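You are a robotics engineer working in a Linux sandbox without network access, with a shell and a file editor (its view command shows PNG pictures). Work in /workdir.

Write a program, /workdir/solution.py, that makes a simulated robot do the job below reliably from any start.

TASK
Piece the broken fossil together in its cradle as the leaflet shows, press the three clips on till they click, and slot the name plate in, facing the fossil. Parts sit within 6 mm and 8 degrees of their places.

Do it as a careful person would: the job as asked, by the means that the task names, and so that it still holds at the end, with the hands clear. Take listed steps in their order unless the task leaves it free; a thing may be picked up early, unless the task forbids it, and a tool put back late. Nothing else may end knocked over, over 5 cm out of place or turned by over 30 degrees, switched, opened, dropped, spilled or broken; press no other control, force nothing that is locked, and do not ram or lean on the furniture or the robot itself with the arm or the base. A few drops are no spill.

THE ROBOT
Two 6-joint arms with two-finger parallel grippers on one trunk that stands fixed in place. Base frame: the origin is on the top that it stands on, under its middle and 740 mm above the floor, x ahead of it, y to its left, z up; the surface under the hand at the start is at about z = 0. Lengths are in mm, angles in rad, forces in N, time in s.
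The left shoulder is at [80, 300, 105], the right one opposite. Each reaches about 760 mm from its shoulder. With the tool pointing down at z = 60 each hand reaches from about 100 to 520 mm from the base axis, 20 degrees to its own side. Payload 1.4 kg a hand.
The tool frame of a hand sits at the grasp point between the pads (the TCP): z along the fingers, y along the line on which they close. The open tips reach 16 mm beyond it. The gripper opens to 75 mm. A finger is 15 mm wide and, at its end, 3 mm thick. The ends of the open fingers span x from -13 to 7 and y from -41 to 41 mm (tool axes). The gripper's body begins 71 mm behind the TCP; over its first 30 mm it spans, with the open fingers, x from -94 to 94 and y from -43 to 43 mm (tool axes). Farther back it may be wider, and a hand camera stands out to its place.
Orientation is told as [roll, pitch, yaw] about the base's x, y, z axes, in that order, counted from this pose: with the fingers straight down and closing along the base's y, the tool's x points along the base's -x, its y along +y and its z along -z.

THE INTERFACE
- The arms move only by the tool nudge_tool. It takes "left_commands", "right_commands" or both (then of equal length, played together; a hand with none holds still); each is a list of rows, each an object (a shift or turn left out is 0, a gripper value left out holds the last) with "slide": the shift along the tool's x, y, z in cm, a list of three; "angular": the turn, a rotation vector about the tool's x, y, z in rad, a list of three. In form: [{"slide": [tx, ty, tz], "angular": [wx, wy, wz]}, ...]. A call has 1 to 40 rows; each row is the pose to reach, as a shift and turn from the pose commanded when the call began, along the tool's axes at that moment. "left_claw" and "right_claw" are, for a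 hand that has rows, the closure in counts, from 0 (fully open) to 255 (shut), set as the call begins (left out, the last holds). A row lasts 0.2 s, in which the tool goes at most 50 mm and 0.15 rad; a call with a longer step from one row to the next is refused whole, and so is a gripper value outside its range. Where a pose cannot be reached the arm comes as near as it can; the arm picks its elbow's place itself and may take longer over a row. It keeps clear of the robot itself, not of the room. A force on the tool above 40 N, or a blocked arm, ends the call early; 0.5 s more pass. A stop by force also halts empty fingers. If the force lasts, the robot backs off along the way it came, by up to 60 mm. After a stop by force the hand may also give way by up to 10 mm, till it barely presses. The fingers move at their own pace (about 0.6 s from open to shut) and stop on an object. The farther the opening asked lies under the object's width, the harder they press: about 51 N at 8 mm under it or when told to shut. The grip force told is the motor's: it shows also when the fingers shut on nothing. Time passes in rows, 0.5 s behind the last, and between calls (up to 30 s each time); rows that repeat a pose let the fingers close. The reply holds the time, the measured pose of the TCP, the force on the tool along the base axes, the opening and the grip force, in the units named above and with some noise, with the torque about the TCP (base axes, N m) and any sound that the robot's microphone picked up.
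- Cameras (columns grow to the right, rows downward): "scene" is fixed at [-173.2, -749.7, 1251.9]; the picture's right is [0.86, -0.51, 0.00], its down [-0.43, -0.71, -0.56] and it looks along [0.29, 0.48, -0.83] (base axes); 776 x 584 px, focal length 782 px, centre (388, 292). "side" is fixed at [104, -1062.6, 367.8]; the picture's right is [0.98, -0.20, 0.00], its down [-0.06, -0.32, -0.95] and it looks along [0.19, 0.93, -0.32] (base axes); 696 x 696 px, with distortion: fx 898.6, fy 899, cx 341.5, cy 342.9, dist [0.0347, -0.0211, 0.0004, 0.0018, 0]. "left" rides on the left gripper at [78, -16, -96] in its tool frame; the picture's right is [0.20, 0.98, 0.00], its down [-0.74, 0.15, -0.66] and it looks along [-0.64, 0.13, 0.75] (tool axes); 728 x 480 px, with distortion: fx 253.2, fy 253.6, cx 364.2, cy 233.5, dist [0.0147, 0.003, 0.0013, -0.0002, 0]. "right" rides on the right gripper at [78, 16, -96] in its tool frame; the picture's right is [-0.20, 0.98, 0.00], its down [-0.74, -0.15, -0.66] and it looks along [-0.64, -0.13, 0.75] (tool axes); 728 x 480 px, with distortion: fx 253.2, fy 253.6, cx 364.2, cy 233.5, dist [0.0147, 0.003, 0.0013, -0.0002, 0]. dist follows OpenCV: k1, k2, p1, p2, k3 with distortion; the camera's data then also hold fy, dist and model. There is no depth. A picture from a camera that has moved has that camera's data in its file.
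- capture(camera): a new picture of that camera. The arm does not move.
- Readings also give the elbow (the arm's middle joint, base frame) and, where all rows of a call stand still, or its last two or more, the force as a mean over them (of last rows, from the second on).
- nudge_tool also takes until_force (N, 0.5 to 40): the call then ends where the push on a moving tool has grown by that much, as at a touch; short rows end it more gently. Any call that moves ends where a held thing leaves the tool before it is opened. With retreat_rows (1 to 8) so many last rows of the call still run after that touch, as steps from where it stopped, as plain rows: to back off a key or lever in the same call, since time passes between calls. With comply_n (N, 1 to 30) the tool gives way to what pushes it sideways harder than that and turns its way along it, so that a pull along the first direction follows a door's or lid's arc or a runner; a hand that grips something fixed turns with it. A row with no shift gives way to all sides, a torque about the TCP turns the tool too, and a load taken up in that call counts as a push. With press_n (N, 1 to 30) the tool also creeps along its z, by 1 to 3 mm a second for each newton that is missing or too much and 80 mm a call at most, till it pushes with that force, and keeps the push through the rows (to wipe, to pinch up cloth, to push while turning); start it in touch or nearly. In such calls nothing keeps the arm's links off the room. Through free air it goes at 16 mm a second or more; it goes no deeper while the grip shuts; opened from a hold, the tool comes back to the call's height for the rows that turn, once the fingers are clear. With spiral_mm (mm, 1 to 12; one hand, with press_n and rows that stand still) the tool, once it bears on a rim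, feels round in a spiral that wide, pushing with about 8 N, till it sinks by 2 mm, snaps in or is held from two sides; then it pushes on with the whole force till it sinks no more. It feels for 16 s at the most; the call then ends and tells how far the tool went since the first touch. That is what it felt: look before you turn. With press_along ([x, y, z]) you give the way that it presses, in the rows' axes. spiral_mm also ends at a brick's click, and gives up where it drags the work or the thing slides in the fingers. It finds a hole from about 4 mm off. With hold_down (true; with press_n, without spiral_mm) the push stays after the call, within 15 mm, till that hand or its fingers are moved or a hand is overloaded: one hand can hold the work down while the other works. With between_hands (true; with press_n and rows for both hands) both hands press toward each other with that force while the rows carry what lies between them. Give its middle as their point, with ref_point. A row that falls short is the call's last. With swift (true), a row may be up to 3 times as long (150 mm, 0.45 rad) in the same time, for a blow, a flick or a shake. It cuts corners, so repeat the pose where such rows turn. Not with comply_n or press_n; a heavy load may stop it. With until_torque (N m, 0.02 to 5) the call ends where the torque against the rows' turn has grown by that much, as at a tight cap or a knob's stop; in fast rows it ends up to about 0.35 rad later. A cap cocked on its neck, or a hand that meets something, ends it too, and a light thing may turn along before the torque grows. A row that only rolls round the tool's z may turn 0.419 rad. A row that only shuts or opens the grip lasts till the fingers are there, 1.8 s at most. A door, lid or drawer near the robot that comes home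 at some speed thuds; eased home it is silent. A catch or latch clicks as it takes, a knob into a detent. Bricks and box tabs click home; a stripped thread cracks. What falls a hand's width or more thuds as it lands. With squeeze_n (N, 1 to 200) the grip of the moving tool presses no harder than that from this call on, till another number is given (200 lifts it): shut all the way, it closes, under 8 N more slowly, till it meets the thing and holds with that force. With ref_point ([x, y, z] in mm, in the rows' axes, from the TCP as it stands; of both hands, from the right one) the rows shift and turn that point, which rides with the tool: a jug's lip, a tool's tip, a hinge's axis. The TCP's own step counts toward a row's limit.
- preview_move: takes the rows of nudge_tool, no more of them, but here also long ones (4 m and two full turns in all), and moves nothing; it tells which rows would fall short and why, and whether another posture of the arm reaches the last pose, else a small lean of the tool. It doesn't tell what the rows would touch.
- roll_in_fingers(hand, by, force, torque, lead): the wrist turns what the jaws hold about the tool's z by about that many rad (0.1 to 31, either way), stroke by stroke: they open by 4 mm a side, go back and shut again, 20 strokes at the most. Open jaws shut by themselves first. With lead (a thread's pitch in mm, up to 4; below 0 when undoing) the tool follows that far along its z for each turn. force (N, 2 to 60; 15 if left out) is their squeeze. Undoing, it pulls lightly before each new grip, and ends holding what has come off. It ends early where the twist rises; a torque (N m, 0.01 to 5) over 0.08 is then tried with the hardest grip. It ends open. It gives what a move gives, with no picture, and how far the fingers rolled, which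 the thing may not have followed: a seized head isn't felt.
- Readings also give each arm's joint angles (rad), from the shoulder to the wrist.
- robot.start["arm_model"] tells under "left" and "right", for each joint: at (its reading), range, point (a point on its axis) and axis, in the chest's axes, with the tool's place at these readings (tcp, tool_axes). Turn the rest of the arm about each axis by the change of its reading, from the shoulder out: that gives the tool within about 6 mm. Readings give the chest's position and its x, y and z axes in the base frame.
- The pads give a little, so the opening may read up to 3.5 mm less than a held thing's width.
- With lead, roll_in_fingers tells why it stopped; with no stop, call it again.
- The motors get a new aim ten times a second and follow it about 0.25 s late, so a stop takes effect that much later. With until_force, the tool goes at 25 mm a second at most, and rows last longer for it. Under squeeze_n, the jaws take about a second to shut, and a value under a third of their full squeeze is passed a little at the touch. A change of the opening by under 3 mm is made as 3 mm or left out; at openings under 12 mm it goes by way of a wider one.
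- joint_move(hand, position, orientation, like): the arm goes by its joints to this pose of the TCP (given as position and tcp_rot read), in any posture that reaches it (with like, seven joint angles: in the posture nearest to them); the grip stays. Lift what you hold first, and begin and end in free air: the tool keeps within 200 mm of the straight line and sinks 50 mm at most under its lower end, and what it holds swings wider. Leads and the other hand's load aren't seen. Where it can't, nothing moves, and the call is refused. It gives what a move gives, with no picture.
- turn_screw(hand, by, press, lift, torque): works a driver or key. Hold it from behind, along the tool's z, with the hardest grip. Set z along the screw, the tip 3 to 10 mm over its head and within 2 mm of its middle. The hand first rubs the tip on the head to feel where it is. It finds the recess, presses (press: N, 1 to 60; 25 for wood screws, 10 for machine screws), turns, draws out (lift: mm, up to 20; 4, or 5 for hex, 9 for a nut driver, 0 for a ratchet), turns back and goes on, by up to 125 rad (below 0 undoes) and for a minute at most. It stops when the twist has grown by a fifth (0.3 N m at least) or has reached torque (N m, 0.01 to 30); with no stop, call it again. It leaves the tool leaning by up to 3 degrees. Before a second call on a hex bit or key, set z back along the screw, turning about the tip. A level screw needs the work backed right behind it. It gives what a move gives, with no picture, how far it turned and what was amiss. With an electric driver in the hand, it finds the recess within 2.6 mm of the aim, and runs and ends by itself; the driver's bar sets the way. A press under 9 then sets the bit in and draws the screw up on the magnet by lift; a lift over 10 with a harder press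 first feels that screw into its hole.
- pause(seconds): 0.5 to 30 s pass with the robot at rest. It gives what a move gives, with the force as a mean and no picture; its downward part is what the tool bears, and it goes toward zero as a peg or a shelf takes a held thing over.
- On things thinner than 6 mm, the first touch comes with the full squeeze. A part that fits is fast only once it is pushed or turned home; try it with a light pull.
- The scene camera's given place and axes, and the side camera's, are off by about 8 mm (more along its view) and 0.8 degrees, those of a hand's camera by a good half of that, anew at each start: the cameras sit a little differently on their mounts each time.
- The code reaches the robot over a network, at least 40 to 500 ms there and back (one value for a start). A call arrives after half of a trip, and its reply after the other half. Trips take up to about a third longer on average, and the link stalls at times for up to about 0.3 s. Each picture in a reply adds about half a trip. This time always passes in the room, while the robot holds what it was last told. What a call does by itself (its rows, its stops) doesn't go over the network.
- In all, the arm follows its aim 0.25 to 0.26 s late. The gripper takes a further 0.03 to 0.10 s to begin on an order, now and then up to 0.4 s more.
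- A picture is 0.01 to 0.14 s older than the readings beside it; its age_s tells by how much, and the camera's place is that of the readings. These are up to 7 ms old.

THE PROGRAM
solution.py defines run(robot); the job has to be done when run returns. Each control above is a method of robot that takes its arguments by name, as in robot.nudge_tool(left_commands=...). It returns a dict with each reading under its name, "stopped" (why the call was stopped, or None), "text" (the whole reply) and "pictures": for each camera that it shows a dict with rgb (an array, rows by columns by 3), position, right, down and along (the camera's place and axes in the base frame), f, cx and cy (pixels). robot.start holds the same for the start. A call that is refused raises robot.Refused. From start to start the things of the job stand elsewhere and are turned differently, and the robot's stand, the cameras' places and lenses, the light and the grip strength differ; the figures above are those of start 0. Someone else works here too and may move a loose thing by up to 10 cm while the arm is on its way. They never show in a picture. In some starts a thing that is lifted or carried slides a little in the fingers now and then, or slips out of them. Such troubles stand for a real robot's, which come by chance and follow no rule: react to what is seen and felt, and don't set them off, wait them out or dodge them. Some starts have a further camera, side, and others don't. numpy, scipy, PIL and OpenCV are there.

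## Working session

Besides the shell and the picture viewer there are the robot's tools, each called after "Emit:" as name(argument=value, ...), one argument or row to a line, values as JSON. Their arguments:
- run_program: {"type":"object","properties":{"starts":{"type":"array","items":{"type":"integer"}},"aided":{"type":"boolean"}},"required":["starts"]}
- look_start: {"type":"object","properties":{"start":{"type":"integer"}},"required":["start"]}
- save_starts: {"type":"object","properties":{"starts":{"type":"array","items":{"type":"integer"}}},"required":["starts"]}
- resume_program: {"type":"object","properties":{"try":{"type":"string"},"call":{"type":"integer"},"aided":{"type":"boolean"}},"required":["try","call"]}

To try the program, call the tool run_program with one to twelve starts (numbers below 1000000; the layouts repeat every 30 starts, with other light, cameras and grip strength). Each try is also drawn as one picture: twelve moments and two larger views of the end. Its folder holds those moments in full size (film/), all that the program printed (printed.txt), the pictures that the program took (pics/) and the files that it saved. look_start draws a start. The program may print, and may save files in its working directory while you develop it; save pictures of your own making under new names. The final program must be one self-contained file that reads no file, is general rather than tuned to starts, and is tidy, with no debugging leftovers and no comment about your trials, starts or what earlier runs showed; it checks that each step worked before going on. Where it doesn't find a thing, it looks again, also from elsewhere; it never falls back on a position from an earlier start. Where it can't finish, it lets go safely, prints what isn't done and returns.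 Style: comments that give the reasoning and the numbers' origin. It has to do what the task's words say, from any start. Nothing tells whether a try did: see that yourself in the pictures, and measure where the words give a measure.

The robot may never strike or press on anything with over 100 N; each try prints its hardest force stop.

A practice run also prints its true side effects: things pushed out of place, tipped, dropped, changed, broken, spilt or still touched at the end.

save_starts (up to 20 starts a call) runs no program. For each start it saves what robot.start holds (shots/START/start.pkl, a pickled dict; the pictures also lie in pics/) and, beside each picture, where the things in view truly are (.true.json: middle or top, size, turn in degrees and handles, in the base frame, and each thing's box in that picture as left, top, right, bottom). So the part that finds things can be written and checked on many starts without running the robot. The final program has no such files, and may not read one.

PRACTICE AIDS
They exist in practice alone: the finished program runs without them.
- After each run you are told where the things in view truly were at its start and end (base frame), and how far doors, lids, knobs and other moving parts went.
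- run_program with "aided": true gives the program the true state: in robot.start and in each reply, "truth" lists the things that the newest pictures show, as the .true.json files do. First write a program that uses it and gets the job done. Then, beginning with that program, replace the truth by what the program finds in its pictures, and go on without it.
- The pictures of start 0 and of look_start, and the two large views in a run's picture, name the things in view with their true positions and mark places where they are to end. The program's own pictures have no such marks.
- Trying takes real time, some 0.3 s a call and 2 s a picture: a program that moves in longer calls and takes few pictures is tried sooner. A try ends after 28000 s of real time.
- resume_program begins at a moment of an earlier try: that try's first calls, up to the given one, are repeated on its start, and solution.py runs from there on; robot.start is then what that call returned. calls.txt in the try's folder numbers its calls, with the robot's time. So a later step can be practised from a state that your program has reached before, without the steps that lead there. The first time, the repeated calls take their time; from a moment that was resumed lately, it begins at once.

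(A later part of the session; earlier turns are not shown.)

```bash
cd /workdir && cat src/e_scene.py
```

```text
def ramp(v, low, high):
    return np.clip((v - low) / (high - low), 0, 1)


PATTERN_STEP, PATTERN_YAWS = 1.3, np.radians(np.arange(0, 360, 10))


def top_patterns():
    """The pieces' tops as seen from above at each yaw: masks, and patterns of length 1 and mean 0."""
    x, y = np.meshgrid(*[np.arange(-62, 63) / 3 * PATTERN_STEP] * 2)
    masks, patterns = [], []
    for k, yaw in itertools.product(range(9), PATTERN_YAWS):
        u, v = x * math.cos(yaw) + y * math.sin(yaw), y * math.cos(yaw) - x * math.sin(yaw)
        w = half_width(u + PIECE_X[k])
        f = abs(v / w)
        bowed = u + PIECE_X[k] - 0.5 * w * f * f
        arc = np.array(SEPTA)[np.searchsorted(np.add(SEPTA[1:], SEPTA[:-1]) / 2, bowed)]
        white = (abs(bowed - arc) < 0.06 * w) | (f > BORDER) | (f > CENTRE_LINES[1]) & (f < CENTRE_LINES[0])
        on = (f < 1) & (u - v * CUTS[k] > -PIECE_LENGTH[k] / 2) & (u - v * CUTS[k + 1] < PIECE_LENGTH[k] / 2)
        pattern = cv2.GaussianBlur(np.where(f > BEVEL, 0.45, np.where(white, 1, 0.62)), (0, 0), 2.2)[2::3, 2::3]
        on = on[2::3, 2::3]
        masks.append(on.ravel())
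        patterns.append(unit((on * (pattern - pattern[on].mean())).ravel()))
    return np.array(masks, np.float32).T, np.array(patterns, np.float32).T


PATTERN_MASKS, PATTERNS = top_patterns()
# A fit's quality: a thing in view gives 0.5 to 0.9, a bare background under 0.25. Between the fingers
# or under them, their shadows take some of it away.
SEEN, SHADED, ABSENT = 0.45, 0.34, 0.28
TABLE_X, TABLE_Y = (70, 560), (-680, 680)  # where the hands can reach things
CLIP_RESTS = (np.eye(3), ry(np.pi / 2))  # on its legs, on its side
ASLANT = [turn(0.4 * rz(a)[:, 0]) for a in np.arange(6) * np.pi / 3]  # a piece that leans on a board's edge
Sighting = collections.namedtuple("Sighting", "score part middle T S fit view")


def rests(shape):
    """The turns in which a part can lie on level ground: a piece on any of its six faces."""
    downs = ([-UP, UP, (1, 0, 0)] if shape is CLIP else [-UP, (0, 1, 0), (0, -1, 0)] if shape is PLATE
             else [-UP, UP, *shape.normals[[0, 1, 2, 12]]])
    levels = unit(np.cross(downs, np.ones(3)))
    return [np.array([level, np.cross(level, down), np.negative(down)]) for level, down in zip(levels, downs)]


def laid(shape, R):
    """The pose with the turn R in which a shape lies on the ground, its middle over the origin."""
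    return pose(R, -np.r_[(R @ shape.centre)[:2], (shape.corners @ R[2]).min()])


class Scene:
    """The things of the job, and how pictures find and follow them."""

    def __init__(self, start):
        kalman = self.kalman = Filter()
        self.arms = [Arm(name, start, kalman) for name in SIDES]
        self.fingers = Thing(kalman, "fingers", "fingers", None)
        self.cradle = Thing(kalman, "cradle", "cradle", CRADLE)
        self.boards = [Thing(kalman, "board", "board", BOARD) for _ in range(2)]
        self.stand = Thing(kalman, "stand", "stand", STAND)
        self.pieces = [Thing(kalman, f"piece {9 - k} from the wide end", "piece", PIECES[k]) for k in range(9)]
        self.clips = [Thing(kalman, f"clip {k + 1}", "clip", CLIP) for k in range(3)]
        self.plate = Thing(kalman, "name plate", "plate", PLATE)
        self.parts = self.pieces + self.clips + [self.plate]
        self.tints = {arm: [] for arm in self.arms}
        self.update(start)

    def found(self):
        return [t for t in [self.cradle, *self.boards, self.stand, *self.parts]
                if t.T is not None and not (isinstance(t.parent, Thing) and t.parent.T is None)]

    def loose(self, kind):
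        """The parts of a kind that are neither home nor in a hand, found or not."""
        return [t for t in self.parts if t.kind == kind and not t.done and not isinstance(t.parent, Arm)]

    def held(self, arm):
        return next((t for t in self.parts if t.parent is arm), None)

    def forget(self, ground):
        """A board or the cradle is lost, with what sits loosely in it."""
        for rider in [self.stand, *self.parts]:
            if rider.parent is ground and not rider.done:
                rider.lose()
        ground.lose()

    def forget_all(self):
        """A wrong match can spoil what is known of the arms, and with it all else. What is home or held stays so."""
        for part in self.loose("piece") + self.loose("clip") + self.loose("plate"):
            part.lose()
        for ground in [self.cradle, *self.boards]:
            self.forget(ground)
        for arm in self.arms:
            arm.forget()
            if self.held(arm):
                self.held(arm).loosen(spread(0.02, 2))

    def update(self, reply):
        self.readings = {arm: arm.reading(reply) for arm in self.arms}
        self.recall(self.readings)

    def recall(self, readings):
        for arm in self.arms:
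            arm.take(*readings[arm])

    def replay(self, views):
        """Goes through views with the arms as they stood in each."""
        for view in views:
            self.recall(view.readings)
            yield view
        self.recall(self.readings)

    def floor(self, points):
        """The height of the table, a board, the cradle or a rim under each of the points."""
        flat = np.atleast_2d(points) * [1, 1, 0]
        height = np.zeros(len(flat))
        for thing, top in [(self.cradle, DECK)] + [(board, BOARD_FLOOR) for board in self.boards]:
            if thing.T is not None:
                beyond = (abs(apply(inv(thing.T), flat)) - thing.shape.high)[:, :2].max(1)
                height[beyond < 0] = top + 3
                height[beyond < -5] = top
        return height

    def resting(self, part, T, yaw, sideways):
        """Sets a pose down on what lies under it. Gives the pose and its covariance: on level ground only
        yaw and sideways shift are in doubt, on a rim or the cradle also tilt and height."""
        corners = apply(T, part.shape.corners)
        lowest = corners[:, 2].min()
        feet = corners[corners[:, 2] < lowest + 12]
        heights = self.floor(np.vstack([feet + (x, y, 0) for x in (-3, 3) for y in (-3, 3)]))
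        level = np.ptp(heights) == 0 and heights[0] < DECK and abs(T[2, :3]).max() > 0.999
        S = spread((0.004, 0.004, yaw), (sideways, sideways, 0.25)) if level else spread(max(yaw, 0.1), max(sideways, 4))
        turned = adjoint(pose(T[:3, :3].T))
        return shift(0, 0, (heights.min() + np.median(heights)) / 2 - lowest) @ T, turned @ S @ turned.T

    # Following things whose poses are roughly known

    def in_camera(self, view, thing):
        """A thing's expected pose in the camera's frame, its covariance, and its change with the state."""
        (C, by_camera), (T, by_thing) = view.arm.camera(), thing.placed()
        T = inv(C) @ T
        J = by_thing - adjoint(inv(T)) @ by_camera
        # A thing may look a pixel too large or too small, and so too near or too far. A held one looks
        # the same in each picture, so its errors do not average out.
        ray = inv(T)[:3, 3] - thing.shape.centre
        pixels = 3 if thing.parent is view.arm and thing is not self.fingers else 1
        ray = np.r_[0, 0, 0, ray] * pixels * np.linalg.norm(ray) / (view.focal[0] * thing.shape.radius)
        return T, J @ self.kalman.P @ J.T + spread(0.001, 0.12) + np.outer(ray, ray), J

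    def hands(self, view):
        C = inv(view.arm.camera()[0])
        return [(hand_shape(round(arm.opening), arm.side), C @ arm.where()) for arm in self.arms]

    def around(self, view, but):
        """Everything but one thing, placed in the camera's frame."""
        C = inv(view.arm.camera()[0])
        placed = [(t.shape, C @ t.where()) for t in self.found() if t is not but]
        return placed if but is self.fingers else placed + self.hands(view)

    def fit(self, view, thing, moved=0):
        T, S, _ = self.in_camera(view, thing)
        return Fit(view, thing.shape, T, S + moved, self.around(view, thing))

    def accept(self, view, thing, fit):
        """The Kalman update. The fit has already weighed the picture against the expectation."""
        for _ in range(3):
            T, S, J = self.in_camera(view, thing)
            gain = np.linalg.solve(S, J @ self.kalman.P).T
            x = change(T, fit.T)
            self.kalman.correct(gain @ x)
            if np.linalg.norm(x[:3]) < 0.02 and np.linalg.norm(x[3:]) < 8:
                break
        P = self.kalman.P - gain @ (S - np.linalg.inv(np.linalg.inv(S) + fit.H)) @ gain.T
        self.kalman.P = (P + P.T) / 2

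    def in_sight(self, view, thing, fit):
        """Does enough of a thing's outline show to judge by? That is about its own width in the picture."""
        span = thing.shape.radius * view.focal[0] / np.linalg.norm(apply(fit.T, thing.shape.centre))
        return fit.length >= min(max(80, 2 * span), 400)

    def shows(self, view, thing):
        """True if a view shows a thing where it is expected, False if it should but does not, else None."""
        fit = self.fit(view, thing)
        return bool(fit.quality >= SEEN) if self.in_sight(view, thing, fit) and not ABSENT < fit.quality < SEEN else None

    def follow(self, view, thing, moved=None, enough=SEEN):
        """The same, but the thing is also measured. `moved` is the covariance of a push or slip, which is
        believed only if the picture then fits clearly better."""
        fit = self.fit(view, thing)
        if not self.in_sight(view, thing, fit):
            return None
        if moved is not None:
            other = self.fit(view, thing, moved)
            if other.quality > max(enough, fit.quality + 0.07) and other.length > 0.7 * fit.length:
                thing.loosen(moved)
                fit = other
        if fit.quality < enough:
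            return False if fit.quality < ABSENT else None
        self.accept(view, thing, fit)
        return True

    def see_fingers(self, view):
        """The fingers' outline tells how the camera sits on its mount."""
        self.fingers.shape = finger_shape(view.arm.opening)
        self.fingers.put(np.eye(4), spread(0.003, 0.2), view.arm)
        self.follow(view, self.fingers)
        self.fingers.put(None)

    def calibrate(self, pairs):
        """Follows things through views, given as pairs (view, thing). The fullest and nearest sights come
        first and each helps the next: a fit to a mere corner goes wrong unless the arm is well known by then."""
        ranks = {}
        for view, thing in pairs:
            for _ in self.replay([view]):
                T = inv(view.arm.camera()[0]) @ thing.where()
                distance = np.linalg.norm(apply(T, thing.shape.centre))
                if distance < 260 + thing.shape.radius:
                    ranks[view, thing] = distance / 1000 - view.inside(view.pixels(apply(T, thing.shape.skin))).mean()
        for view, thing in sorted(ranks, key=ranks.get):
            for _ in self.replay([view]):
                self.follow(view, thing)

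    # Finding things

    def bare(self, view, known):
        """The pixels that show neither the hands nor the known things."""
        C = inv(view.arm.camera()[0])
        return ~(view.paint(self.hands(view), 8) | view.paint([(t.shape, C @ t.where()) for t in known], 3))

    def hues(self, view):
        """Pictures of log(red / green) and log(green / blue), less the table's own, which takes out the cast."""
        return -np.diff(np.log(view.image + 4)) - np.median(self.tints[view.arm], 0).astype(np.float32)

    def note_tint(self, view):
        """Nothing large in view is less yellow than the table."""
        hues = -np.diff(np.log(view.image[:200:4, ::4] + 4))[self.bare(view, [])[:200:4, ::4]]
        self.tints[view.arm].append(np.median(hues[hues.sum(1) <= np.percentile(hues.sum(1), 35)], 0))

    def from_above(self, view, picture, z, xs, ys):
        return view.flatten(picture.astype(np.float32), inv(view.arm.camera()[0]) @ shift(0, 0, z), xs, ys)

    def find_large(self, views, thing, z, features, template, yaws):
        """Slides a top view of the cradle or a board over the pictures, and fits the best matches. Gives the
        view in which it was found, if any."""
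        step, matches, tries = 6, [], []
        xs, ys = np.arange(-130, 760, step), np.arange(-800, 800, step)
        x, y = np.meshgrid(*[np.arange(-32, 33) * step] * 2)
        templates = [template(x * math.cos(a) + y * math.sin(a), y * math.cos(a) - x * math.sin(a)).astype(np.float32)
                     for a in yaws]
        others = [t for t in self.found() if t.parent is None and t not in self.parts]
        for view in self.replay(views):
            eye = view.arm.camera()[0][:3, 3]
            near = ys[abs(ys - eye[1]) < 480]
            seen = self.from_above(view, features(self.hues(view)) * self.bare(view, others)[..., None], z, xs, near)
            seen[(xs < TABLE_X[0]) | (xs > TABLE_X[1]) | (np.hypot(xs - eye[0], near[:, None] - eye[1]) > 380)] = 0
            if (seen[..., 0] > 0.5).sum() > 50:
                scores = np.array([cv2.matchTemplate(seen, t, cv2.TM_CCORR) for t in templates])
                k, row, column = np.unravel_index(scores.argmax(), scores.shape)
                matches.append((scores.max(), view, pose(rz(yaws[k]), (xs[column + 32], near[row + 32], 0))))
        guesses = {view: T for _, view, T in sorted(matches, key=lambda m: -m[0])[:3]
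                   if all(np.linalg.norm(T[:3, 3] - other.T[:3, 3]) > 130 for other in others)}
        S = spread((0.001, 0.001, 0.06), (12, 12, 0.2))
        for view in self.replay(guesses):
            # The cradle's colours lie nearly the same when it is turned end for end about its trough.
            for T in [guesses[view]] + [guesses[view] @ pose(rz(np.pi), (0, 2 * TROUGH_Y, 0))] * (thing is self.cradle):
                thing.put(T, S)
                tries.append((self.fit(view, thing), view, T))
        thing.put(None)
        tries = [t for t in tries if t[0].quality > SEEN and t[0].length > 600]
        if not tries:
            return None
        fit, view, T = max(tries, key=lambda t: t[0].quality * t[0].length ** 0.15)
        thing.put(T, S)
        for _ in self.replay([view]):
            self.accept(view, thing, fit)
        return view

    def find_cradle(self, views):
        def features(hues):
            felt = ramp(hues[..., 0], 0.5, 0.7) * ramp(hues[..., 1], 0.3, 0.15)
            return 2 * np.dstack([ramp(hues.sum(2), 0.45, 0.65) * (1 - felt), felt]) - [1, 0.3]

        def template(x, y):
            body = (abs(x) < 157) & (abs(y) < 65)
            trough = (abs(x) < TROUGH_END) & (abs(y - TROUGH_Y) < half_width(x))
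            felt = trough & (x < min([TROUGH_END] + [p.T[0, 3] - 16 for p in self.pieces if p.done]))
            return np.dstack([1.5 * (body & ~trough) - 0.5 * ((abs(x) < 177) & (abs(y) < 85)), 3.0 * felt - 0.5 * body])

        return self.find_large(views, self.cradle, DECK, features, template, np.radians(np.arange(0, 360, 7.5)))

    def find_board(self, views, board):
        def features(hues):
            return np.dstack([2 * ramp(hues.sum(2), 0.06, 0.14) * ramp(hues[..., 0], 0.6, 0.5) - 1] * 2)

        def template(x, y):
            beyond = np.maximum(abs(x) - BOARD_HALF[0], abs(y) - BOARD_HALF[1])
            return np.dstack([1.5 * (beyond < 0) - 0.5 * (beyond < 25)] * 2)

        return self.find_large(views, board, BOARD_FLOOR, features, template, np.radians(np.arange(0, 180, 6)))

    def find_ground(self, views):
        """Finds the cradle and the boards. Seeing them again in the other views tells the arms' errors."""
        found_in = {t: self.find_cradle(views) if t is self.cradle else self.find_board(views, t)
                    for t in [self.cradle, *self.boards] if t.T is None}
        self.calibrate((view, t) for t, first in found_in.items() for view in views if first not in (None, view))

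    def find_plate(self, views):
        """The stand sits in a corner of one board, with the print toward the board's middle."""
        tries, S = [], spread((0.04, 0.005, 0.02), (1, 1, 0.5))
        for view in self.replay(views):
            for board, half_turn in itertools.product([b for b in self.boards if b.T is not None], (0, np.pi)):
                place = pose(rz(half_turn)) @ shift(*STAND_AT)
                self.plate.put(place, S, board)
                eye = apply(inv(self.plate.where()), view.arm.camera()[0][:3, 3])
                if eye[1] < -25 and np.linalg.norm(eye) < 380:
                    tries.append((self.fit(view, self.plate), board, place))
        self.plate.put(None)
        tries = [t for t in tries if t[0].quality > SEEN + 0.05 and t[0].length > 130]
        if tries:
            _, board, place = max(tries, key=lambda t: t[0].quality * t[0].length ** 0.3)
            self.stand.put(place, spread(0.002, 0.2), board)
            self.plate.put(place, S, board)
            self.calibrate((view, self.plate) for view in views)

    def colour_map(self, view, kind, known):
        """From 1 where a pixel has the colour of that kind of part to -1 where it has not; 0 where it is hidden."""
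        hues = self.hues(view)
        if kind == "clip":  # yellower than wood; glare may be anything
            match = np.maximum(ramp(hues[..., 1] - hues[..., 0], 0.14, 0.28), 0.5 * ramp(view.image[..., 1], 215, 235))
            match = cv2.morphologyEx(match, cv2.MORPH_CLOSE, np.ones((5, 5)))
        else:  # darker than the ground about it, once the white lines are rubbed out
            light = view.image.max(2)
            small = cv2.resize(light, None, fx=0.125, fy=0.125, interpolation=cv2.INTER_AREA)
            ground = cv2.blur(cv2.morphologyEx(small, cv2.MORPH_CLOSE, np.ones((15, 15))), (5, 5))
            dark = cv2.erode(light, np.ones((5, 5))) / (1 + cv2.resize(ground, light.shape[::-1]))
            match = ramp(dark, 0.68, 0.52) * ramp(hues[..., 0], 0.35, 0.2)
        return (2 * match - 1) * self.bare(view, known)

    def blobs(self, view, colours):
        """The places where a colour map is densest, at half the height of a part on what lies there."""
        eye, z = view.arm.camera()[0][:3, 3], 20.0
        xs = np.arange(*TABLE_X, 2.0)
        ys = np.arange(max(TABLE_Y[0], eye[1] - 330), min(TABLE_Y[1], eye[1] + 330), 2.0)
        density = cv2.GaussianBlur(np.maximum(self.from_above(view, colours, z, xs, ys), 0), (0, 0), 5.5)
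        rows, columns = np.nonzero((density == cv2.dilate(density, np.ones((19, 19)))) & (density > 0.3))
        rays = [r for r in np.c_[xs[columns], ys[rows], np.full(len(rows), z)] - eye if np.linalg.norm(r) < -1.8 * r[2]]
        return [eye + r * (self.floor(eye + r)[0] + 11 - eye[2]) / r[2] for r in rays]

    def unexplained(self, views, kind):
        """The places where most views show the colour of a kind of part, though nothing is known there."""
        known = [t for t in self.found() if t not in [self.cradle, *self.boards]]
        spots = [spot for view in self.replay(views) for spot in self.blobs(view, self.colour_map(view, kind, known))]
        places = []
        for spot in sorted(spots, key=lambda p: -sum(np.linalg.norm(p - other) < 20 for other in spots)):
            if all(np.linalg.norm(spot - place) > 50 for place in places):
                places.append(spot)
        return places[:4]

    def try_pose(self, view, part, T, S):
        """Fits a part at a guessed pose, and leaves what is known of it as it was."""
        C, J = view.arm.camera()
        T = inv(C) @ T
        J = adjoint(inv(T)) @ J
        return Fit(view, part.shape, T, S + J @ self.kalman.P @ J.T, self.around(view, part))

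    def read_top(self, view, place, tilt):
        """Which piece's top shows near a place? Gives (likeness, piece, pose) for each."""
        C, plane = view.arm.camera()[0], pose(tilt, place) @ shift(0, 0, 9)
        steps = np.arange(-32, 33) * PATTERN_STEP
        grey = cv2.GaussianBlur(view.image.mean(2), (0, 0), 0.6 * view.focal[0] / np.linalg.norm(place - C[:3, 3]))
        top = np.sqrt(view.flatten(grey, inv(C) @ plane, steps, steps))
        patches = np.lib.stride_tricks.sliding_window_view(top - top.mean(), (41, 41)).reshape(625, -1)
        variance = (patches * patches) @ PATTERN_MASKS - (patches @ PATTERN_MASKS) ** 2 / PATTERN_MASKS.sum(0)
        likeness = ((patches @ PATTERNS) / np.sqrt(np.maximum(variance, 1))).reshape(25, 25, 9, -1)
        guesses = []
        for k, piece in enumerate(self.pieces):
            row, column, yaw = np.unravel_index(likeness[:, :, k].argmax(), likeness[:, :, k].shape)
            T = plane @ pose(rz(PATTERN_YAWS[yaw]), (steps[column + 20], steps[row + 20], -20))
            guesses.append((likeness[:, :, k].max(), piece, T))
        return guesses

    def match_silhouette(self, view, colours, place, part, rest):
        """The pose in a way of resting whose silhouette covers a colour map best: (score, part, pose)."""
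        eye, step, best = view.arm.camera()[0][:3, 3], 1.5, []
        seen = self.from_above(view, colours, place[2], *(place[k] + np.arange(-72, 73) * step for k in (0, 1)))
        for yaw in np.radians(np.arange(0, 360, 8)):
            T = shift(*(place - 11 * UP)) @ laid(part.shape, rz(yaw) @ rest)
            silhouette = np.zeros((85, 85), np.uint8)
            for hull in part.shape.hulls:
                rays = apply(T, hull) - eye
                flat = (eye + rays * (place[2] - eye[2]) / rays[:, 2:] - place)[:, :2] / step + 42
                cv2.fillConvexPoly(silhouette, cv2.convexHull((flat * 8).astype(np.int32)), 1, shift=3)
            template = (1.4 * silhouette - 0.4 * cv2.dilate(silhouette, np.ones((7, 7), np.uint8))).astype(np.float32)
            _, score, _, (column, row) = cv2.minMaxLoc(cv2.matchTemplate(seen, template, cv2.TM_CCORR))
            best.append((score / abs(template).sum(), part, shift((column - 30) * step, (row - 30) * step, 0) @ T))
        return max(best, key=lambda g: g[0])

    def sightings(self, view, kind, known, thorough=False, near=None):
        """The loose parts of a kind that a view may show besides the known things."""
        colours, seen, loose = self.colour_map(view, kind, known), [], self.loose(kind)
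        for place in self.blobs(view, colours):
            if near is not None and np.linalg.norm(place - near) > loose[0].shape.radius:
                continue
            if kind == "clip":
                guesses = [self.match_silhouette(view, colours, place, loose[0], rest) for rest in CLIP_RESTS]
            else:
                guesses = [g for tilt in [np.eye(3)] + ASLANT * thorough for g in self.read_top(view, place, tilt)
                           if g[1] in loose]
                guesses = sorted(guesses, key=lambda g: -g[0])[:8 if thorough else 4]
                guesses = [g for g in guesses if g[0] > guesses[0][0] - 0.17]
            for likeness, part, T in guesses:
                if likeness > 0.28:
                    T, S = self.resting(part, T, 0.08, 2.5)
                    fit = self.try_pose(view, part, T, S)
                    if fit.quality > SEEN and fit.length > 110:
                        middle = apply(view.arm.camera()[0] @ fit.T, part.shape.centre)
                        seen.append(Sighting(likeness + 2 * fit.quality - 1.2, part, middle, T, S, fit, view))
        return seen

    def search(self, views, kind, thorough=False):
        """Looks for the parts of a kind that are not found. All sightings of a spot vote on which part is there."""
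        loose, spots = self.loose(kind), []
        missing = [t for t in loose if t.T is None]
        if not missing:
            return
        known = [t for t in self.found() if t not in [self.cradle, *self.boards]]
        for view in self.replay(views):
            for new in self.sightings(view, kind, known, thorough):
                spot = next((s for s in spots if np.linalg.norm(s[0].middle - new.middle) < 20), None)
                spots.append([new]) if spot is None else spot.append(new)
        votes = np.zeros((len(spots), len(loose)))
        for (i, spot), (j, part) in itertools.product(enumerate(spots), enumerate(loose)):
            votes[i, j] = np.linalg.norm([max(s.score, 0) for s in spot if s.part.shape is part.shape])
        # A spot that looks clearly more like a piece known elsewhere is left alone.
        votes *= (votes > 0.25) & (votes > 0.7 * votes.max(1, initial=0)[:, None]) & [t in missing for t in loose]
        for i, j in sorted(zip(*linear_sum_assignment(-votes)), key=lambda pair: -votes[pair]):
            part = loose[j]
            if votes[i, j] > 0:
                best = max((s for s in spots[i] if s.part.shape is part.shape), key=lambda s: s.score)
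                if all(clearance(part.shape, best.T, t.shape, t.where(), 1) > -4 for t in loose if t.T is not None):
                    part.put(best.T, best.S)
                    for view in self.replay([best.view]):
                        self.accept(view, part, best.fit)
                    self.calibrate((view, part) for view in views if view is not best.view)

    def scan(self, view, part, place):
        """Slides a part's silhouette over the ground within 70 mm of a place, in each way of resting and at
        each yaw. Gives for each rest the poses along whose rim the colour changes most."""
        C, guesses = view.arm.camera()[0], []
        spots = place + np.mgrid[-70:71:2.5, -70:71:2.5, :1].reshape(3, -1).T
        spots[:, 2] = self.floor(spots)
        middle = spots[len(spots) // 2]
        free = self.bare(view, [t for t in self.found() if t not in [self.cradle, *self.boards]])
        picture = np.dstack([np.log(cv2.GaussianBlur(view.image, (0, 0), 1.2) + 10), free])
        picture[round(view.size[1]):] = 0
        for rest in rests(part.shape):
            best = []
            for yaw in np.radians(np.arange(0, 360, 12)):
                T = laid(part.shape, rz(yaw) @ rest)
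                outline = Outline(view, part.shape, inv(C) @ shift(*middle) @ T, [])
                rim = np.flatnonzero(outline.outward)
                rim = rim[::1 + len(rim) // 40]
                if len(rim) > 10:
                    uv = view.pixels(outline.points[rim] + ((spots - middle) @ C[:3, :3])[:, None])
                    outer, inner = (cv2.remap(picture, (uv + s * outline.normal[rim] * outline.outward[rim, None])
                                              .astype(np.float32), None, cv2.INTER_LINEAR) for s in (3, -3))
                    step = np.tanh(1.5 * np.linalg.norm((outer - inner)[..., :3], axis=2))
                    scores = (step * outer[..., 3] * inner[..., 3]) @ outline.weight[rim] / outline.weight[rim].sum()
                    best.append((scores.max(), shift(*spots[scores.argmax()]) @ T))
            guesses += [T for _, T in sorted(best, key=lambda g: -g[0])[:8]]
        return guesses

    def search_fallen(self, views, part, place):
        """Looks near a place for a part that may lie anyhow. Its faces look much alike, so a pose counts
        only if it fits in views from several sides."""
        guesses, S = [], spread(0.04, 2)
        for view in self.replay(views):
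            for T in self.scan(view, part, place):
                fit = self.try_pose(view, part, *self.resting(part, T, 0.1, 2.5))
                guesses.append((fit.quality * (fit.length > 90), view.arm.camera()[0] @ fit.T))
        guesses = [T for quality, T in sorted(guesses, key=lambda g: -g[0])[:24] if quality > SHADED]
        fits = [[self.try_pose(view, part, T, S) for T in guesses] for view in self.replay(views)]
        lengths = np.array([[min(fit.length, 120) for fit in row] for row in fits])
        scores = (lengths * [[fit.quality for fit in row] for row in fits]).sum(0) / np.maximum(lengths.sum(0), 240)
        if guesses and scores.max() > SEEN:
            T = guesses[scores.argmax()]
            # The plate's outline is the same upside down. It is taken to have fallen by the shorter turn.
            if part is self.plate and part.last_seen is not None:
                flipped = T @ pose(ry(np.pi), 2 * PLATE.centre)
                T = min(T, flipped, key=lambda way: np.linalg.norm(change(part.last_seen, way)[:3]))
            part.put(T, S)
            self.calibrate((view, part) for view in views)

    def confirm(self, view, part):
        """Does a close view show this very part where it is expected? No other guess may fit better."""
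        fit = self.fit(view, part, spread(0.02, 1))
        if fit.quality < (SHADED if part.kind == "plate" else SEEN):  # from above, the plate shows nearly edge on
            return False
        if part.kind != "plate":
            others = [t for t in self.found() if t not in [part, self.cradle, *self.boards]]
            T, part.T = part.T, None
            rivals = self.sightings(view, part.kind, others, near=apply(view.arm.camera()[0] @ fit.T, part.shape.centre))
            part.T = T
            corners = apply(fit.T, part.shape.corners)[:, None]
            for rival in rivals:
                apart = np.linalg.norm(corners - apply(rival.fit.T, rival.part.shape.corners), axis=2).min(1).max()
                if rival.fit.quality > fit.quality + 0.05 and (rival.part.shape is not part.shape or apart > 5):
                    return False
        part.loosen(spread(0.02, 1))
        self.accept(view, part, fit)
        return True
```

```bash
cd /workdir && cat src/f_planning.py src/g_motion.py
```

```text
# ------------------------------------------------------------------------------------- planning

# G is the tool's pose in the part's frame; only with a `final` grip can the part go into its place.
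Grip = collections.namedtuple("Grip", "G width cost final number")
Hold = collections.namedtuple("Hold", "arm grip cost opening")
Step = collections.namedtuple("Step", "cost hold kind T taker")  # kind is "home", "down" or "pass", to the pose T
TIP, TIP_HALF = 16.0, 6.3  # how far the fingers reach beyond the TCP, and their ends' half width
MARGIN = 0.03  # kept from the joints' limits, for corrections
PLAYS = (18, 10)  # how much wider than a part the fingers open to take it: in the open, and in a tight place
# How far the tool may lean from a grip where the reach is short. The closing pads turn a loose part
# that far, and a piece drops flat in the trough; clips and plate must go in straight.
LEAN_TAKING, LEAN_PLACING = 0.12, {"piece": 0.08, "clip": 0.02, "plate": 0.02}


def grip_family(tips, down, across, width, tilts, cost, final):
    """The fingers reach along `down` till their lowest corner is level with `tips`, and close along
    `across`: both ways round, and tilted about the line on which they close."""
    down, family = np.array(down, float), []
    for flip, tilt in itertools.product((1, -1), sorted({s * t for t in tilts for s in (1, -1)})):
        y = flip * np.array(across, float)
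        R = np.c_[np.cross(y, down), y, down] @ ry(tilt)
        G = pose(R, tips - down * TIP_HALF * abs(math.sin(tilt)) - TIP * R[:, 2])
        family.append(Grip(G, width, cost + 3 * tilt ** 2, final, None))
    return family


@functools.lru_cache(None)
def grips(shape):
    family = []
    if shape is CLIP:
        # It goes on held across its bar, with the tips clear of the fossil. One that lies on its side
        # is taken by a leg or by the bar's other two faces, and one on its back by a leg.
        for y in (0, -14, 14):
            family += grip_family((0, y, 24.2), -UP, (1, 0, 0), 10.1, (0, 0.25, 0.5), abs(y) / 10, True)
        for x, y in itertools.product((1, -1), (1, -1)):
            family += grip_family((3.3 * x, 19 * y, 27.8), (x, 0, 0), UP, 8.0, (0, 0.3, 0.6), 0, False)
            for z in (6, 12):
                family += grip_family((3.3 * x, STUD_Y * y, z), (x, 0, 0), (0, 1, 0), 10.4, (0, 0.3), 0.5, False)
        for y in (1, -1):
            family += grip_family((0, STUD_Y * y, 20), UP, (0, 1, 0), 10.4, (0, 0.3, 0.6), 0.5, False)
    elif shape is PLATE:
        # It goes in held by its faces. One that lies flat is taken by its edges, with the tips at the ground.
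        for x in (0, -20, 20):
            family += grip_family((x, 0, 27), -UP, (0, 1, 0), 3.8, (0, 0.25, 0.5, 0.75, 1), abs(x) / 40, True)
        for x, y in itertools.product((0, -12, 12), (1, -1)):
            family += grip_family((x, 1.5 * y, 22.9), (0, y, 0), UP, 45.8, (0, 0.2), 1 + abs(x) / 12, False)
            family += grip_family((0, 1.5 * y, 16 + x / 2), (0, y, 0), (1, 0, 0), 69.4, (0, 0.2), 4, False)
    else:
        # A piece is held where its two sides face each other, with the tips 3 mm above the trough's rim.
        k = PIECES.index(shape)
        x = half_width(PIECE_X[k]) * (abs(CUTS[k]) - abs(CUTS[k + 1])) / 2
        width = 2 * half_width(PIECE_X[k] + x)
        family += grip_family((x, 0, 7.5), -UP, (0, 1, 0), width, (0, 0.15, 0.3, 0.45, 0.6), 0, True)
        # One that has toppled is taken by the same sides from an end or from below, or by its top and bottom.
        for down in np.array([(1, 0, 0), (-1, 0, 0), (0, 0, 1)]):
            family += grip_family((x, 0, 8) + 3 * down, down, (0, 1, 0), width, (0, 0.3, 0.5, 0.65), 1, False)
        for down in np.array([(1, 0, 0), (-1, 0, 0), (0, 1, 0), (0, -1, 0)]):
            family += grip_family((0, 0, 10.4) + down, down, UP, 20.8, (0, 0.35), 2, False)
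        # One whose sides are hemmed in is first taken out by its broken ends.
        across = unit(np.array([2, -CUTS[k] - CUTS[k + 1], 0]))
        width = PIECE_LENGTH[k] * across[0] + 8 * abs(CUTS[k] - CUTS[k + 1])
        family += grip_family((0, 0, 7.5), -UP, across, width, (0, 0.3), 3, False)
    return [g._replace(number=n) for n, g in enumerate(family)
            if clearance(hand_shape(round(g.width + 8), 1), g.G, shape, np.eye(4), 2) > 1]


def raised(arm, T, height, lean, pivot=None):
    """The joints for a tool pose moved up by a height, and how far the tool then leans outward about the
    pivot (or its tips); None if out of reach. The reach shrinks with height, so from 8 mm on it may lean more.
    The first 25 mm go along the pads' plane, so that slanting fingers pass the part between them."""
    pivot = apply(T, [0, 0, TIP]) if pivot is None else pivot
    axis = unit(np.cross(pivot - arm_foot(arm.side), UP))
    way = np.r_[-T[:2, 1] * T[2, 1] / max(1 - T[2, 1] ** 2, 0.25) * min(height, 25), height]
    for angle in np.arange(0, lean + 0.008 * max(0, height - 8) + 1e-6, 0.02):
        a = arm.solve(pose(turn(angle * axis), pivot + way) @ shift(*-pivot) @ T, MARGIN)
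        if a is not None:
            return a, angle
    return None


class Planner:
    """Which arm can take what and how, and by which way it gets there."""

    def __init__(self, scene):
        self.scene = scene
        self.failures = collections.defaultdict(list)
        self.blocked = []  # places that did not prove free for setting down
        self.daring = 0  # raised only where no other way is left: it narrows the margins that are mere caution

    def shun(self, part, hold, place=None):
        """A hold that did not work out costs more from now on, near a place or anywhere, so that another is tried."""
        self.failures[part, hold.arm, hold.grip.number].append(place)

    def standing(self, but=None):
        return [t for t in self.scene.found() if t is not but and not isinstance(t.parent, Arm)]

    def carrying_height(self):
        """Hands and loads travel 16 mm above the tallest thing, which at first is the plate in its stand."""
        return 16 + max([55] + [apply(t.where(), t.shape.corners)[:, 2].max() for t in self.standing()])

    def lowest(self, arm, T):
        """The lowest point of a hand and its load at a tool pose."""
        part = self.scene.held(arm)
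        low = apply(T, hand_shape(round(arm.opening), arm.side).corners)[:, 2].min()
        return low if part is None else min(low, apply(T @ part.T, part.shape.corners)[:, 2].min())

    def far_edge(self, point):
        """The leaflet stands behind all things, so it is at least this far off at a point of the work."""
        under = [t for t in [self.scene.cradle, *self.scene.boards]
                 if t.T is not None and (abs(apply(inv(t.T), point))[:2] < t.shape.high[:2] + 20).all()]
        return 30 + max([point[0] + 20] + [apply(t.T, t.shape.corners)[:, 0].max() for t in under])

    def room(self, arm, a, far):
        """How far a posture keeps from what no picture measures. The leaflet leans back at 54 degrees from
        behind the work (x = far), a wall may stand 150 mm beside the outermost thing, and the scene
        camera's pole rises between the arms. The robot itself stops a hand 50 to 92 mm from its arm's foot."""
        read, points, _ = linkage(arm.side, a)
        corners = hand_shape(40, arm.side).corners
        edge = max([455] + [(apply(t.where(), t.shape.corners)[:, 1] * arm.side).max() + 150 for t in self.standing()])
        x, y, z = np.vstack([apply(arm.tool_at(a), corners), points[2:5]]).T
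        radius = np.r_[np.zeros(len(corners)), 45, 60, 60]
        hand = apply(read, corners)
        foot = np.clip(hand, points[0] * [1, 1, 0], points[0])
        return min((0.81 * (max(far, 425) - x) + 0.59 * z - radius).min(), (edge - y * arm.side - radius).min(),
                   (np.hypot(x - 15, y) - 70 - radius).min(), hand[:, 0].min() - 25,
                   np.linalg.norm(hand - foot, axis=1).min() - 92 + 12 * self.daring)

    def route(self, arm, goal, far):
        """The postures to pass on the way to the goal: none if that is safe, else some with the hand drawn in."""
        other = next(a for a in self.scene.arms if a is not arm)
        height, load = self.carrying_height() - 8, self.scene.held(other)
        obstacles = [(hand_shape(round(other.opening), other.side), other.where())]
        obstacles += [(load.shape, load.where())] if load else []

        def free(a):
            T = arm.tool_at(a)
            return min(self.lowest(arm, T) - height, self.room(arm, a, far),
                       *(clearance(hand_shape(round(arm.opening), arm.side), T, *o, 20) - 12 for o in obstacles))

        def drawn_in(a, radius):
            tucked = joint_angles(arm.side, pose(DOWN, arm_foot(arm.side) + (radius, 0, 45)))
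            return np.r_[a[0], tucked[1:5], a[5]]

        start, middle = arm.command, (arm.command + goal) / 2
        routes = [[goal]] + [route for r in (260, 170) for route in (
            [drawn_in(middle, r), goal], [drawn_in(goal, r), goal], [drawn_in(start, r), goal],
            [drawn_in(start, r), drawn_in(goal, r), goal])]
        enough, tried = min(0, free(start) - 2, free(goal) - 2), []
        for route in routes:
            tried.append(min(free(a + (b - a) * s) for a, b in zip([start] + route, route) for s in np.arange(1, 11) / 10))
            if tried[-1] >= enough:
                break
        return routes[np.argmax(tried)]

    def viewpoints(self, place, arms, axis):
        """Postures from which a camera looks down steeply on a place, the best first: from along an axis if given."""
        options, yaws = [], (0, 0.7, -0.7, 1.4, -1.4, 1.9, -1.9)
        for arm, yaw, pitch, back in itertools.product(arms, yaws, (0, 0.3), (35, -15)):
            x, y, _ = place - arm_foot(arm.side)
            T = pose(rz(math.atan2(y, x) + yaw) @ ry(pitch) @ DOWN, place) @ shift(-back, 0, 0)
            T = shift(*-(130 * T[:3, 2] / -T[2, 2])) @ T
            posture = raised(arm, T, 0, 0.5, place)
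            if posture and self.room(arm, posture[0], self.far_edge(place)) > 0:
                if self.lowest(arm, arm.tool_at(posture[0])) > self.carrying_height():
                    askew = 0 if axis is None else abs(T[:3, 1] @ axis)
                    cost = 0.2 * abs(yaw) + pitch + 2 * posture[1] + 0.3 * (back < 0) + 2 * askew ** 2
                    options.append((cost, arm, posture[0]))
        return [option[1:] for option in sorted(options, key=lambda o: o[0])]

    def gaps(self, shape, T, but):
        """The gaps of a placed shape, up to 8 mm: to table, boards and cradle, and to the loose things."""
        gaps = [apply(T, shape.corners)[:, 2].min(), 8]
        for thing in self.standing(but):
            loose = thing in self.scene.parts and not thing.done
            gaps[loose] = min(gaps[loose], clearance(shape, T, thing.shape, thing.where(), 8))
        return gaps

    def effort(self, arm, T, grip, lean):
        """A quick test of the joints alone: the cost of holding a part at T, infinite if it cannot be."""
        tool = T @ grip.G
        high = tool[2, 2] < -0.5 and raised(arm, tool, 8, lean)
        if not high or not raised(arm, tool, 0, lean):
            return np.inf
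        return grip.cost + 25 * high[1] + 6 * max(0, 0.2 - spare_travel(high[0]))

    def hold(self, arm, part, T, grip, lean, plays):
        """The same with all obstacles, for the fingers opened by one of the plays. Gives a Hold or None."""
        failures = [p is None or np.linalg.norm(p - T[:3, 3]) < 35 for p in self.failures[part, arm, grip.number]]
        cost = self.effort(arm, T, grip, lean) + 2 * sum(failures)
        postures = [raised(arm, T @ grip.G, height, lean) for height in (0, 14, 30, 55)] if cost < np.inf else [None]
        if not all(postures) or min(self.room(arm, a, self.far_edge(T[:3, 3])) for a, _ in postures) < 0:
            return None
        options = []
        for k, play in enumerate(plays):
            opening = min(grip.width + play, 75)
            shape = hand_shape(round(opening), arm.side)
            fixed, loose = np.min([self.gaps(shape, arm.tool_at(a), part) for a, _ in postures[:3]], 0)
            if fixed > -1.2 * (self.daring + (part.parent is arm)) and loose > 0.5:
                options.append(Hold(arm, grip, cost + 0.5 * k + 3 / loose, opening))
                if loose > 5:
                    break
        return min(options, key=lambda h: h.cost, default=None)

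    def holds(self, part, T, lean, plays, family):
        found = (self.hold(arm, part, T, grip, lean, plays) for arm in self.scene.arms for grip in family)
        return sorted(filter(None, found), key=lambda h: h.cost)

    def resting_places(self, part):
        """Places on level ground with room all round, each with a cost."""
        circle = rod(0, 0, part.shape.radius + 4, 0, 0, STEEL)[0][:12]
        others = [(t.shape, inv(t.where())) for t in self.standing(part) if t not in self.scene.boards]
        for x, y in itertools.product(range(130, 401, 22), range(-374, 375, 22)):
            ring = np.vstack([circle, circle / 2, [0, 0, 0]]) + (x, y, 0)
            heights = self.scene.floor(ring)
            if np.ptp(heights) == 0 and heights[0] in (0, BOARD_FLOOR):
                ring[:, 2] = heights + 6
                free = min(shape.distance(apply(T, ring), 30) for shape, T in others)
                if free > 8 and all(np.hypot(x - p[0], y - p[1]) > 35 for p in self.blocked):
                    yield ring[-1] - 6 * UP, 15 / free + 0.3 * (heights[0] == 0)

    def by_table(self, part, starts, ends):
        """The best way to set a part down upright so that it can be taken again with one of the end holds."""
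        def few(holds):
            """The best hold for each arm and each way round."""
            return {(h.arm, *h.grip.G[:3, 1].round()): h for h in holds[::-1] if h.grip.G[2, 2] < -0.7}.values()

        def best(holds, T):
            return min(((h.cost + self.effort(h.arm, T, h.grip, 0), h) for h in holds), key=lambda o: o[0],
                       default=(np.inf, None))

        starts, ends, steps = few(starts), few(ends), []
        for (place, cost), yaw in itertools.product(self.resting_places(part), np.radians(range(0, 360, 20))):
            T = pose(rz(yaw), place)
            first, giver = best(starts, T)
            second, taker = best(ends if first < np.inf else [], T)
            if second < np.inf:
                way = np.linalg.norm(place - part.middle()) / 500
                steps.append(Step(2 + cost + way + first + second, giver, "down", T, taker))
        for step in sorted(steps, key=lambda s: s.cost)[:150]:
            if all(self.hold(h.arm, part, step.T, h.grip, 0, PLAYS[:1]) for h in (step.hold, step.taker)):
                return [step]
        return []

    def by_hand(self, part, starts, ends):
        """Ways to pass a part to the other hand: between the arms, with the hands coming from both sides."""
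        steps, height = [], self.carrying_height()
        for pair in sorted(itertools.product(starts, ends), key=lambda p: p[0].cost + p[1].cost):
            giver, taker = pair
            a, b = giver.grip.G[:3, 2], taker.grip.G[:3, 2]
            hands = [hand_shape(round(h.grip.width + PLAYS[0]), h.arm.side) for h in pair]
            if giver.arm is taker.arm or a @ b > 0.6 or clearance(hands[0], giver.grip.G, hands[1], taker.grip.G, 6) < 5:
                continue
            z, y = -unit(a + b), unit(b - a) * giver.arm.side
            level = pose(np.array([np.cross(y, z), y, z])) @ shift(*-part.shape.centre)
            for x, yaw, pitch, roll in itertools.product((250, 310), (0, -0.4, 0.4), (0, -0.4), (0, -0.3, 0.3)):
                T = pose(rz(yaw) @ ry(pitch) @ rx(roll), (x, 0, height + 55)) @ level
                postures = [(h.arm, h.arm.solve(T @ h.grip.G @ shift(0, 0, -back), 0.12)) for h in pair for back in (0, 50)]
                if all(q is not None for _, q in postures) and all(
                        self.room(arm, q, 0) > 0 and apply(arm.tool_at(q), hands[0].corners)[:, 2].min() > height
                        for arm, q in postures):
                    cramped = max(0, 0.35 - min(spare_travel(q) for _, q in postures))
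                    steps.append(Step(2 + giver.cost + taker.cost + 6 * cramped, giver, "pass", T, taker))
            if len(steps) > 30:
                break
        return steps

    def by_tipping(self, part, starts):
        """A way to set a part down as nearly upright as the hand can tilt: some 40 degrees toward its broad
        side and 57 toward a finger, before its body meets the table. Let go, the part tips onto the nearest face."""
        options = []
        for hold, pitch, roll in itertools.product(starts, np.arange(-7, 8) / 10, (0, -0.4, 0.4, -0.8, 0.8, -1, 1)):
            T = laid(part.shape, ry(pitch) @ rx(roll) @ DOWN @ hold.grip.G[:3, :3].T)
            hand = hand_shape(round(hold.grip.width + PLAYS[1]), hold.arm.side)
            if apply(T @ hold.grip.G, hand.corners)[:, 2].min() > -1 and math.cos(pitch) * math.cos(roll) > 0.52:
                options.append((hold.cost + 10 * math.acos(min(1, T[2, 2])) + 3 * (pitch ** 2 + roll ** 2), hold, T))
        places = sorted(self.resting_places(part), key=lambda p: p[1] + np.linalg.norm(p[0] - part.middle()) / 500)
        for cost, hold, T in sorted(options, key=lambda o: o[0])[:30]:
            for (place, _), yaw in itertools.product(places[:60:3], np.radians(range(0, 360, 30))):
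                goal = pose(rz(yaw), place) @ T
                if self.hold(hold.arm, part, goal, hold.grip, 0, PLAYS[1:]):
                    return Step(cost, hold, "down", goal, None)
        return None

    def starts(self, part):
        """The holds with which a part can be taken where it lies, or the one that it is in."""
        if isinstance(part.parent, Arm):
            return [Hold(part.parent, part.grip._replace(G=inv(part.T), cost=0), 0, None)]
        return self.holds(part, part.where(), LEAN_TAKING, PLAYS, grips(part.shape))

    def best_step(self, part, goals):
        final, lean = [g for g in grips(part.shape) if g.final], LEAN_PLACING[part.kind]
        starts, steps = self.starts(part), []
        for start, goal in itertools.product(starts, goals):
            end = start.grip.final and self.hold(start.arm, part, goal, start.grip, lean, (1,))
            if end:
                steps.append(Step(start.cost + end.cost, start, "home", goal, None))
        if starts and min((s.cost for s in steps), default=np.inf) > 5:
            ends = sorted((h for goal in goals for h in self.holds(part, goal, lean, (1,), final)), key=lambda h: h.cost)
            if part.kind != "plate":
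                steps += self.by_table(part, starts, ends)
            if part.kind != "piece" and not steps:
                anyhow = [Hold(arm, grip, grip.cost, None) for arm in self.scene.arms for grip in final]
                steps = self.by_hand(part, starts, ends) or self.by_hand(part, starts, anyhow)
        return min(steps, key=lambda s: s.cost, default=None)

    def next_step(self, part, goals):
        """How to hold a part and where to bring it next, on its way to one of the goals; with no goals, just
        to a free place. None if there is no way."""
        for direct, self.daring in itertools.product((True, False) if goals else (False,), range(4)):
            step = self.best_step(part, goals) if direct else self.by_tipping(part, self.starts(part))
            if step is not None:
                return step
        return None


# --------------------------------------------------------------------------------------- motion

STIFFNESS = np.array([80.0, 80, 80, 10, 10, 10])  # N m per rad: how hard each joint pulls toward its command
FRICTION = 0.01  # the most by which a free joint comes to rest off its command
# A fading shake (rad) frees the joints of their friction; with these signs the fingertips hardly move.
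SHAKE = np.outer([0.014, -0.012, 0.01, -0.008, 0.006, -0.004, 0.002, 0, 0], [1, 1, -1, 1, -1, 1])
SQUEEZE = {"piece": 30, "clip": 200, "plate": 200}  # N; clips and plate are pushed home by the pads' friction


class Setback(Exception):
    """A step did not work out. The job takes stock and tries again."""


class Motion:
    """Moves the arms in joint space, so that the elbow and the wrist go the way that was planned."""

    def __init__(self, robot, scene, planner):
        self.robot, self.scene, self.planner = robot, scene, planner
        self.parked, self.clicked = set(), False

    def send(self, arm, postures, **options):
        base = inv(linkage(arm.side, arm.command)[0])
        rows = [{"slide": (D[:3, 3] / 10).tolist(), "angular": turn_vector(D[:3, :3]).tolist()}
                for D in (base @ linkage(arm.side, a)[0] for a in postures)]
        try:
            reply = self.robot.nudge_tool(**{arm.name + "_commands": rows}, **options)
        except self.robot.Refused as refusal:
            raise Setback(f"a move was refused ({refusal})") from None
        self.scene.update(reply)
        self.clicked |= any(sound in reply["text"].partition("heard")[2] for sound in ("snap", "click"))
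        trouble = reply["stopped"] or "out of reach" in reply["text"] and "the arm fell short"
        arm.command = arm.joints if trouble else postures[-1]
        part = self.scene.held(arm)
        # The pads give by up to 3.5 mm; fingers that have closed further hold nothing.
        if part is not None and arm.opening < max(part.grip.width - 7, 0.2):
            part.lose()
            raise Setback(f"the {part.name} slipped out")
        if trouble:
            raise Setback(trouble)

    def move(self, arm, postures, pace=40, shake=False, **options):
        """Goes through the postures by at most `pace` mm a row, and a matching turn (the limits are 50 and 0.15)."""
        path = [arm.command]
        for b in postures:
            a = path[-1]
            fine = [linkage(arm.side, a + (b - a) * s)[0] for s in np.linspace(0, 1, 13)]
            steps = np.array([change(A, B) for A, B in zip(fine, fine[1:])])
            rate = max(np.linalg.norm(steps[:, 3:], axis=1).max(), 300 * np.linalg.norm(steps[:, :3], axis=1).max())
            path += list(np.linspace(a, b, 2 + int(12 * rate / pace))[1:])
        path = path[1:] + (list(path[-1] + SHAKE) if shake else path[-1:])
        self.parked.discard(arm)
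        for first in range(0, len(path), 40):
            self.send(arm, path[first:first + 40], **options)

    def claw(self, arm, opening):
        return {arm.name + "_claw": round(255 * (1 - min(opening, 75) / 75))}

    def open(self, arm, opening):
        self.send(arm, [arm.command] * 3, **self.claw(arm, opening))

    def shut(self, arm, part):
        self.send(arm, [arm.command] * 7, squeeze_n=SQUEEZE[part.kind], **self.claw(arm, 0))

    def settle(self, arm, a, pace=12, **options):
        """An exact move in free air. After the shake the joints rest on their command, and so tell where that
        truly is. Stiff joints may need the move again to come within 1.5 mm."""
        for _ in range(3):
            self.move(arm, [a], pace, shake=True, **options)
            arm.command = a + 0.7 * np.clip(arm.joints - a, -2 * FRICTION, 2 * FRICTION)
            if np.linalg.norm(change(arm.tool_at(a), arm.where())[3:]) < 1.5:
                break

    def press(self, arm, a, point, force, pace=6):
        """Goes to a posture and on by as much as makes the soft joints push on a point with a force (a vector)."""
        _, points, axes = linkage(arm.side, a)
        torques = (axes * np.cross(point - points, force)).sum(1) / 1000
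        self.move(arm, [np.clip(a + torques / STIFFNESS, LOWEST, HIGHEST)], pace)

    def rise(self, arm):
        """Straight up to the carrying height."""
        T = arm.where()
        height = self.planner.carrying_height() + 2 - self.planner.lowest(arm, T)
        if height > 3:
            postures = [raised(arm, T, h, 0) or raised(arm, T, h, 0.4) for h in (min(12, height), min(30, height), height)]
            self.move(arm, [p[0] for p in postures if p], 15)

    def travel(self, arm, goal, far=0, opening=None):
        self.rise(arm)
        far = max(far, self.planner.far_edge(arm.where()[:3, 3]))
        self.move(arm, self.planner.route(arm, goal, far), **({} if opening is None else self.claw(arm, opening)))
        if abs(arm.command - arm.joints).max() > 3 * FRICTION:  # a stop has left the command elsewhere than thought
            arm.command = arm.joints

    def park(self, arm):
        """Beside its own foot, out of the other arm's way."""
        if arm not in self.parked:
            self.travel(arm, joint_angles(arm.side, pose(DOWN, (200, 345 * arm.side, 150))))
            self.parked.add(arm)

    def go(self, arm, goal, far=0, opening=None):
        """Travels with the other arm parked."""
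        self.park(next(a for a in self.scene.arms if a is not arm))
        self.travel(arm, goal, far, opening)

    def look(self, arm):
        return View(arm, self.robot.capture(camera=arm.name)["pictures"][arm.name], self.scene.readings)
```

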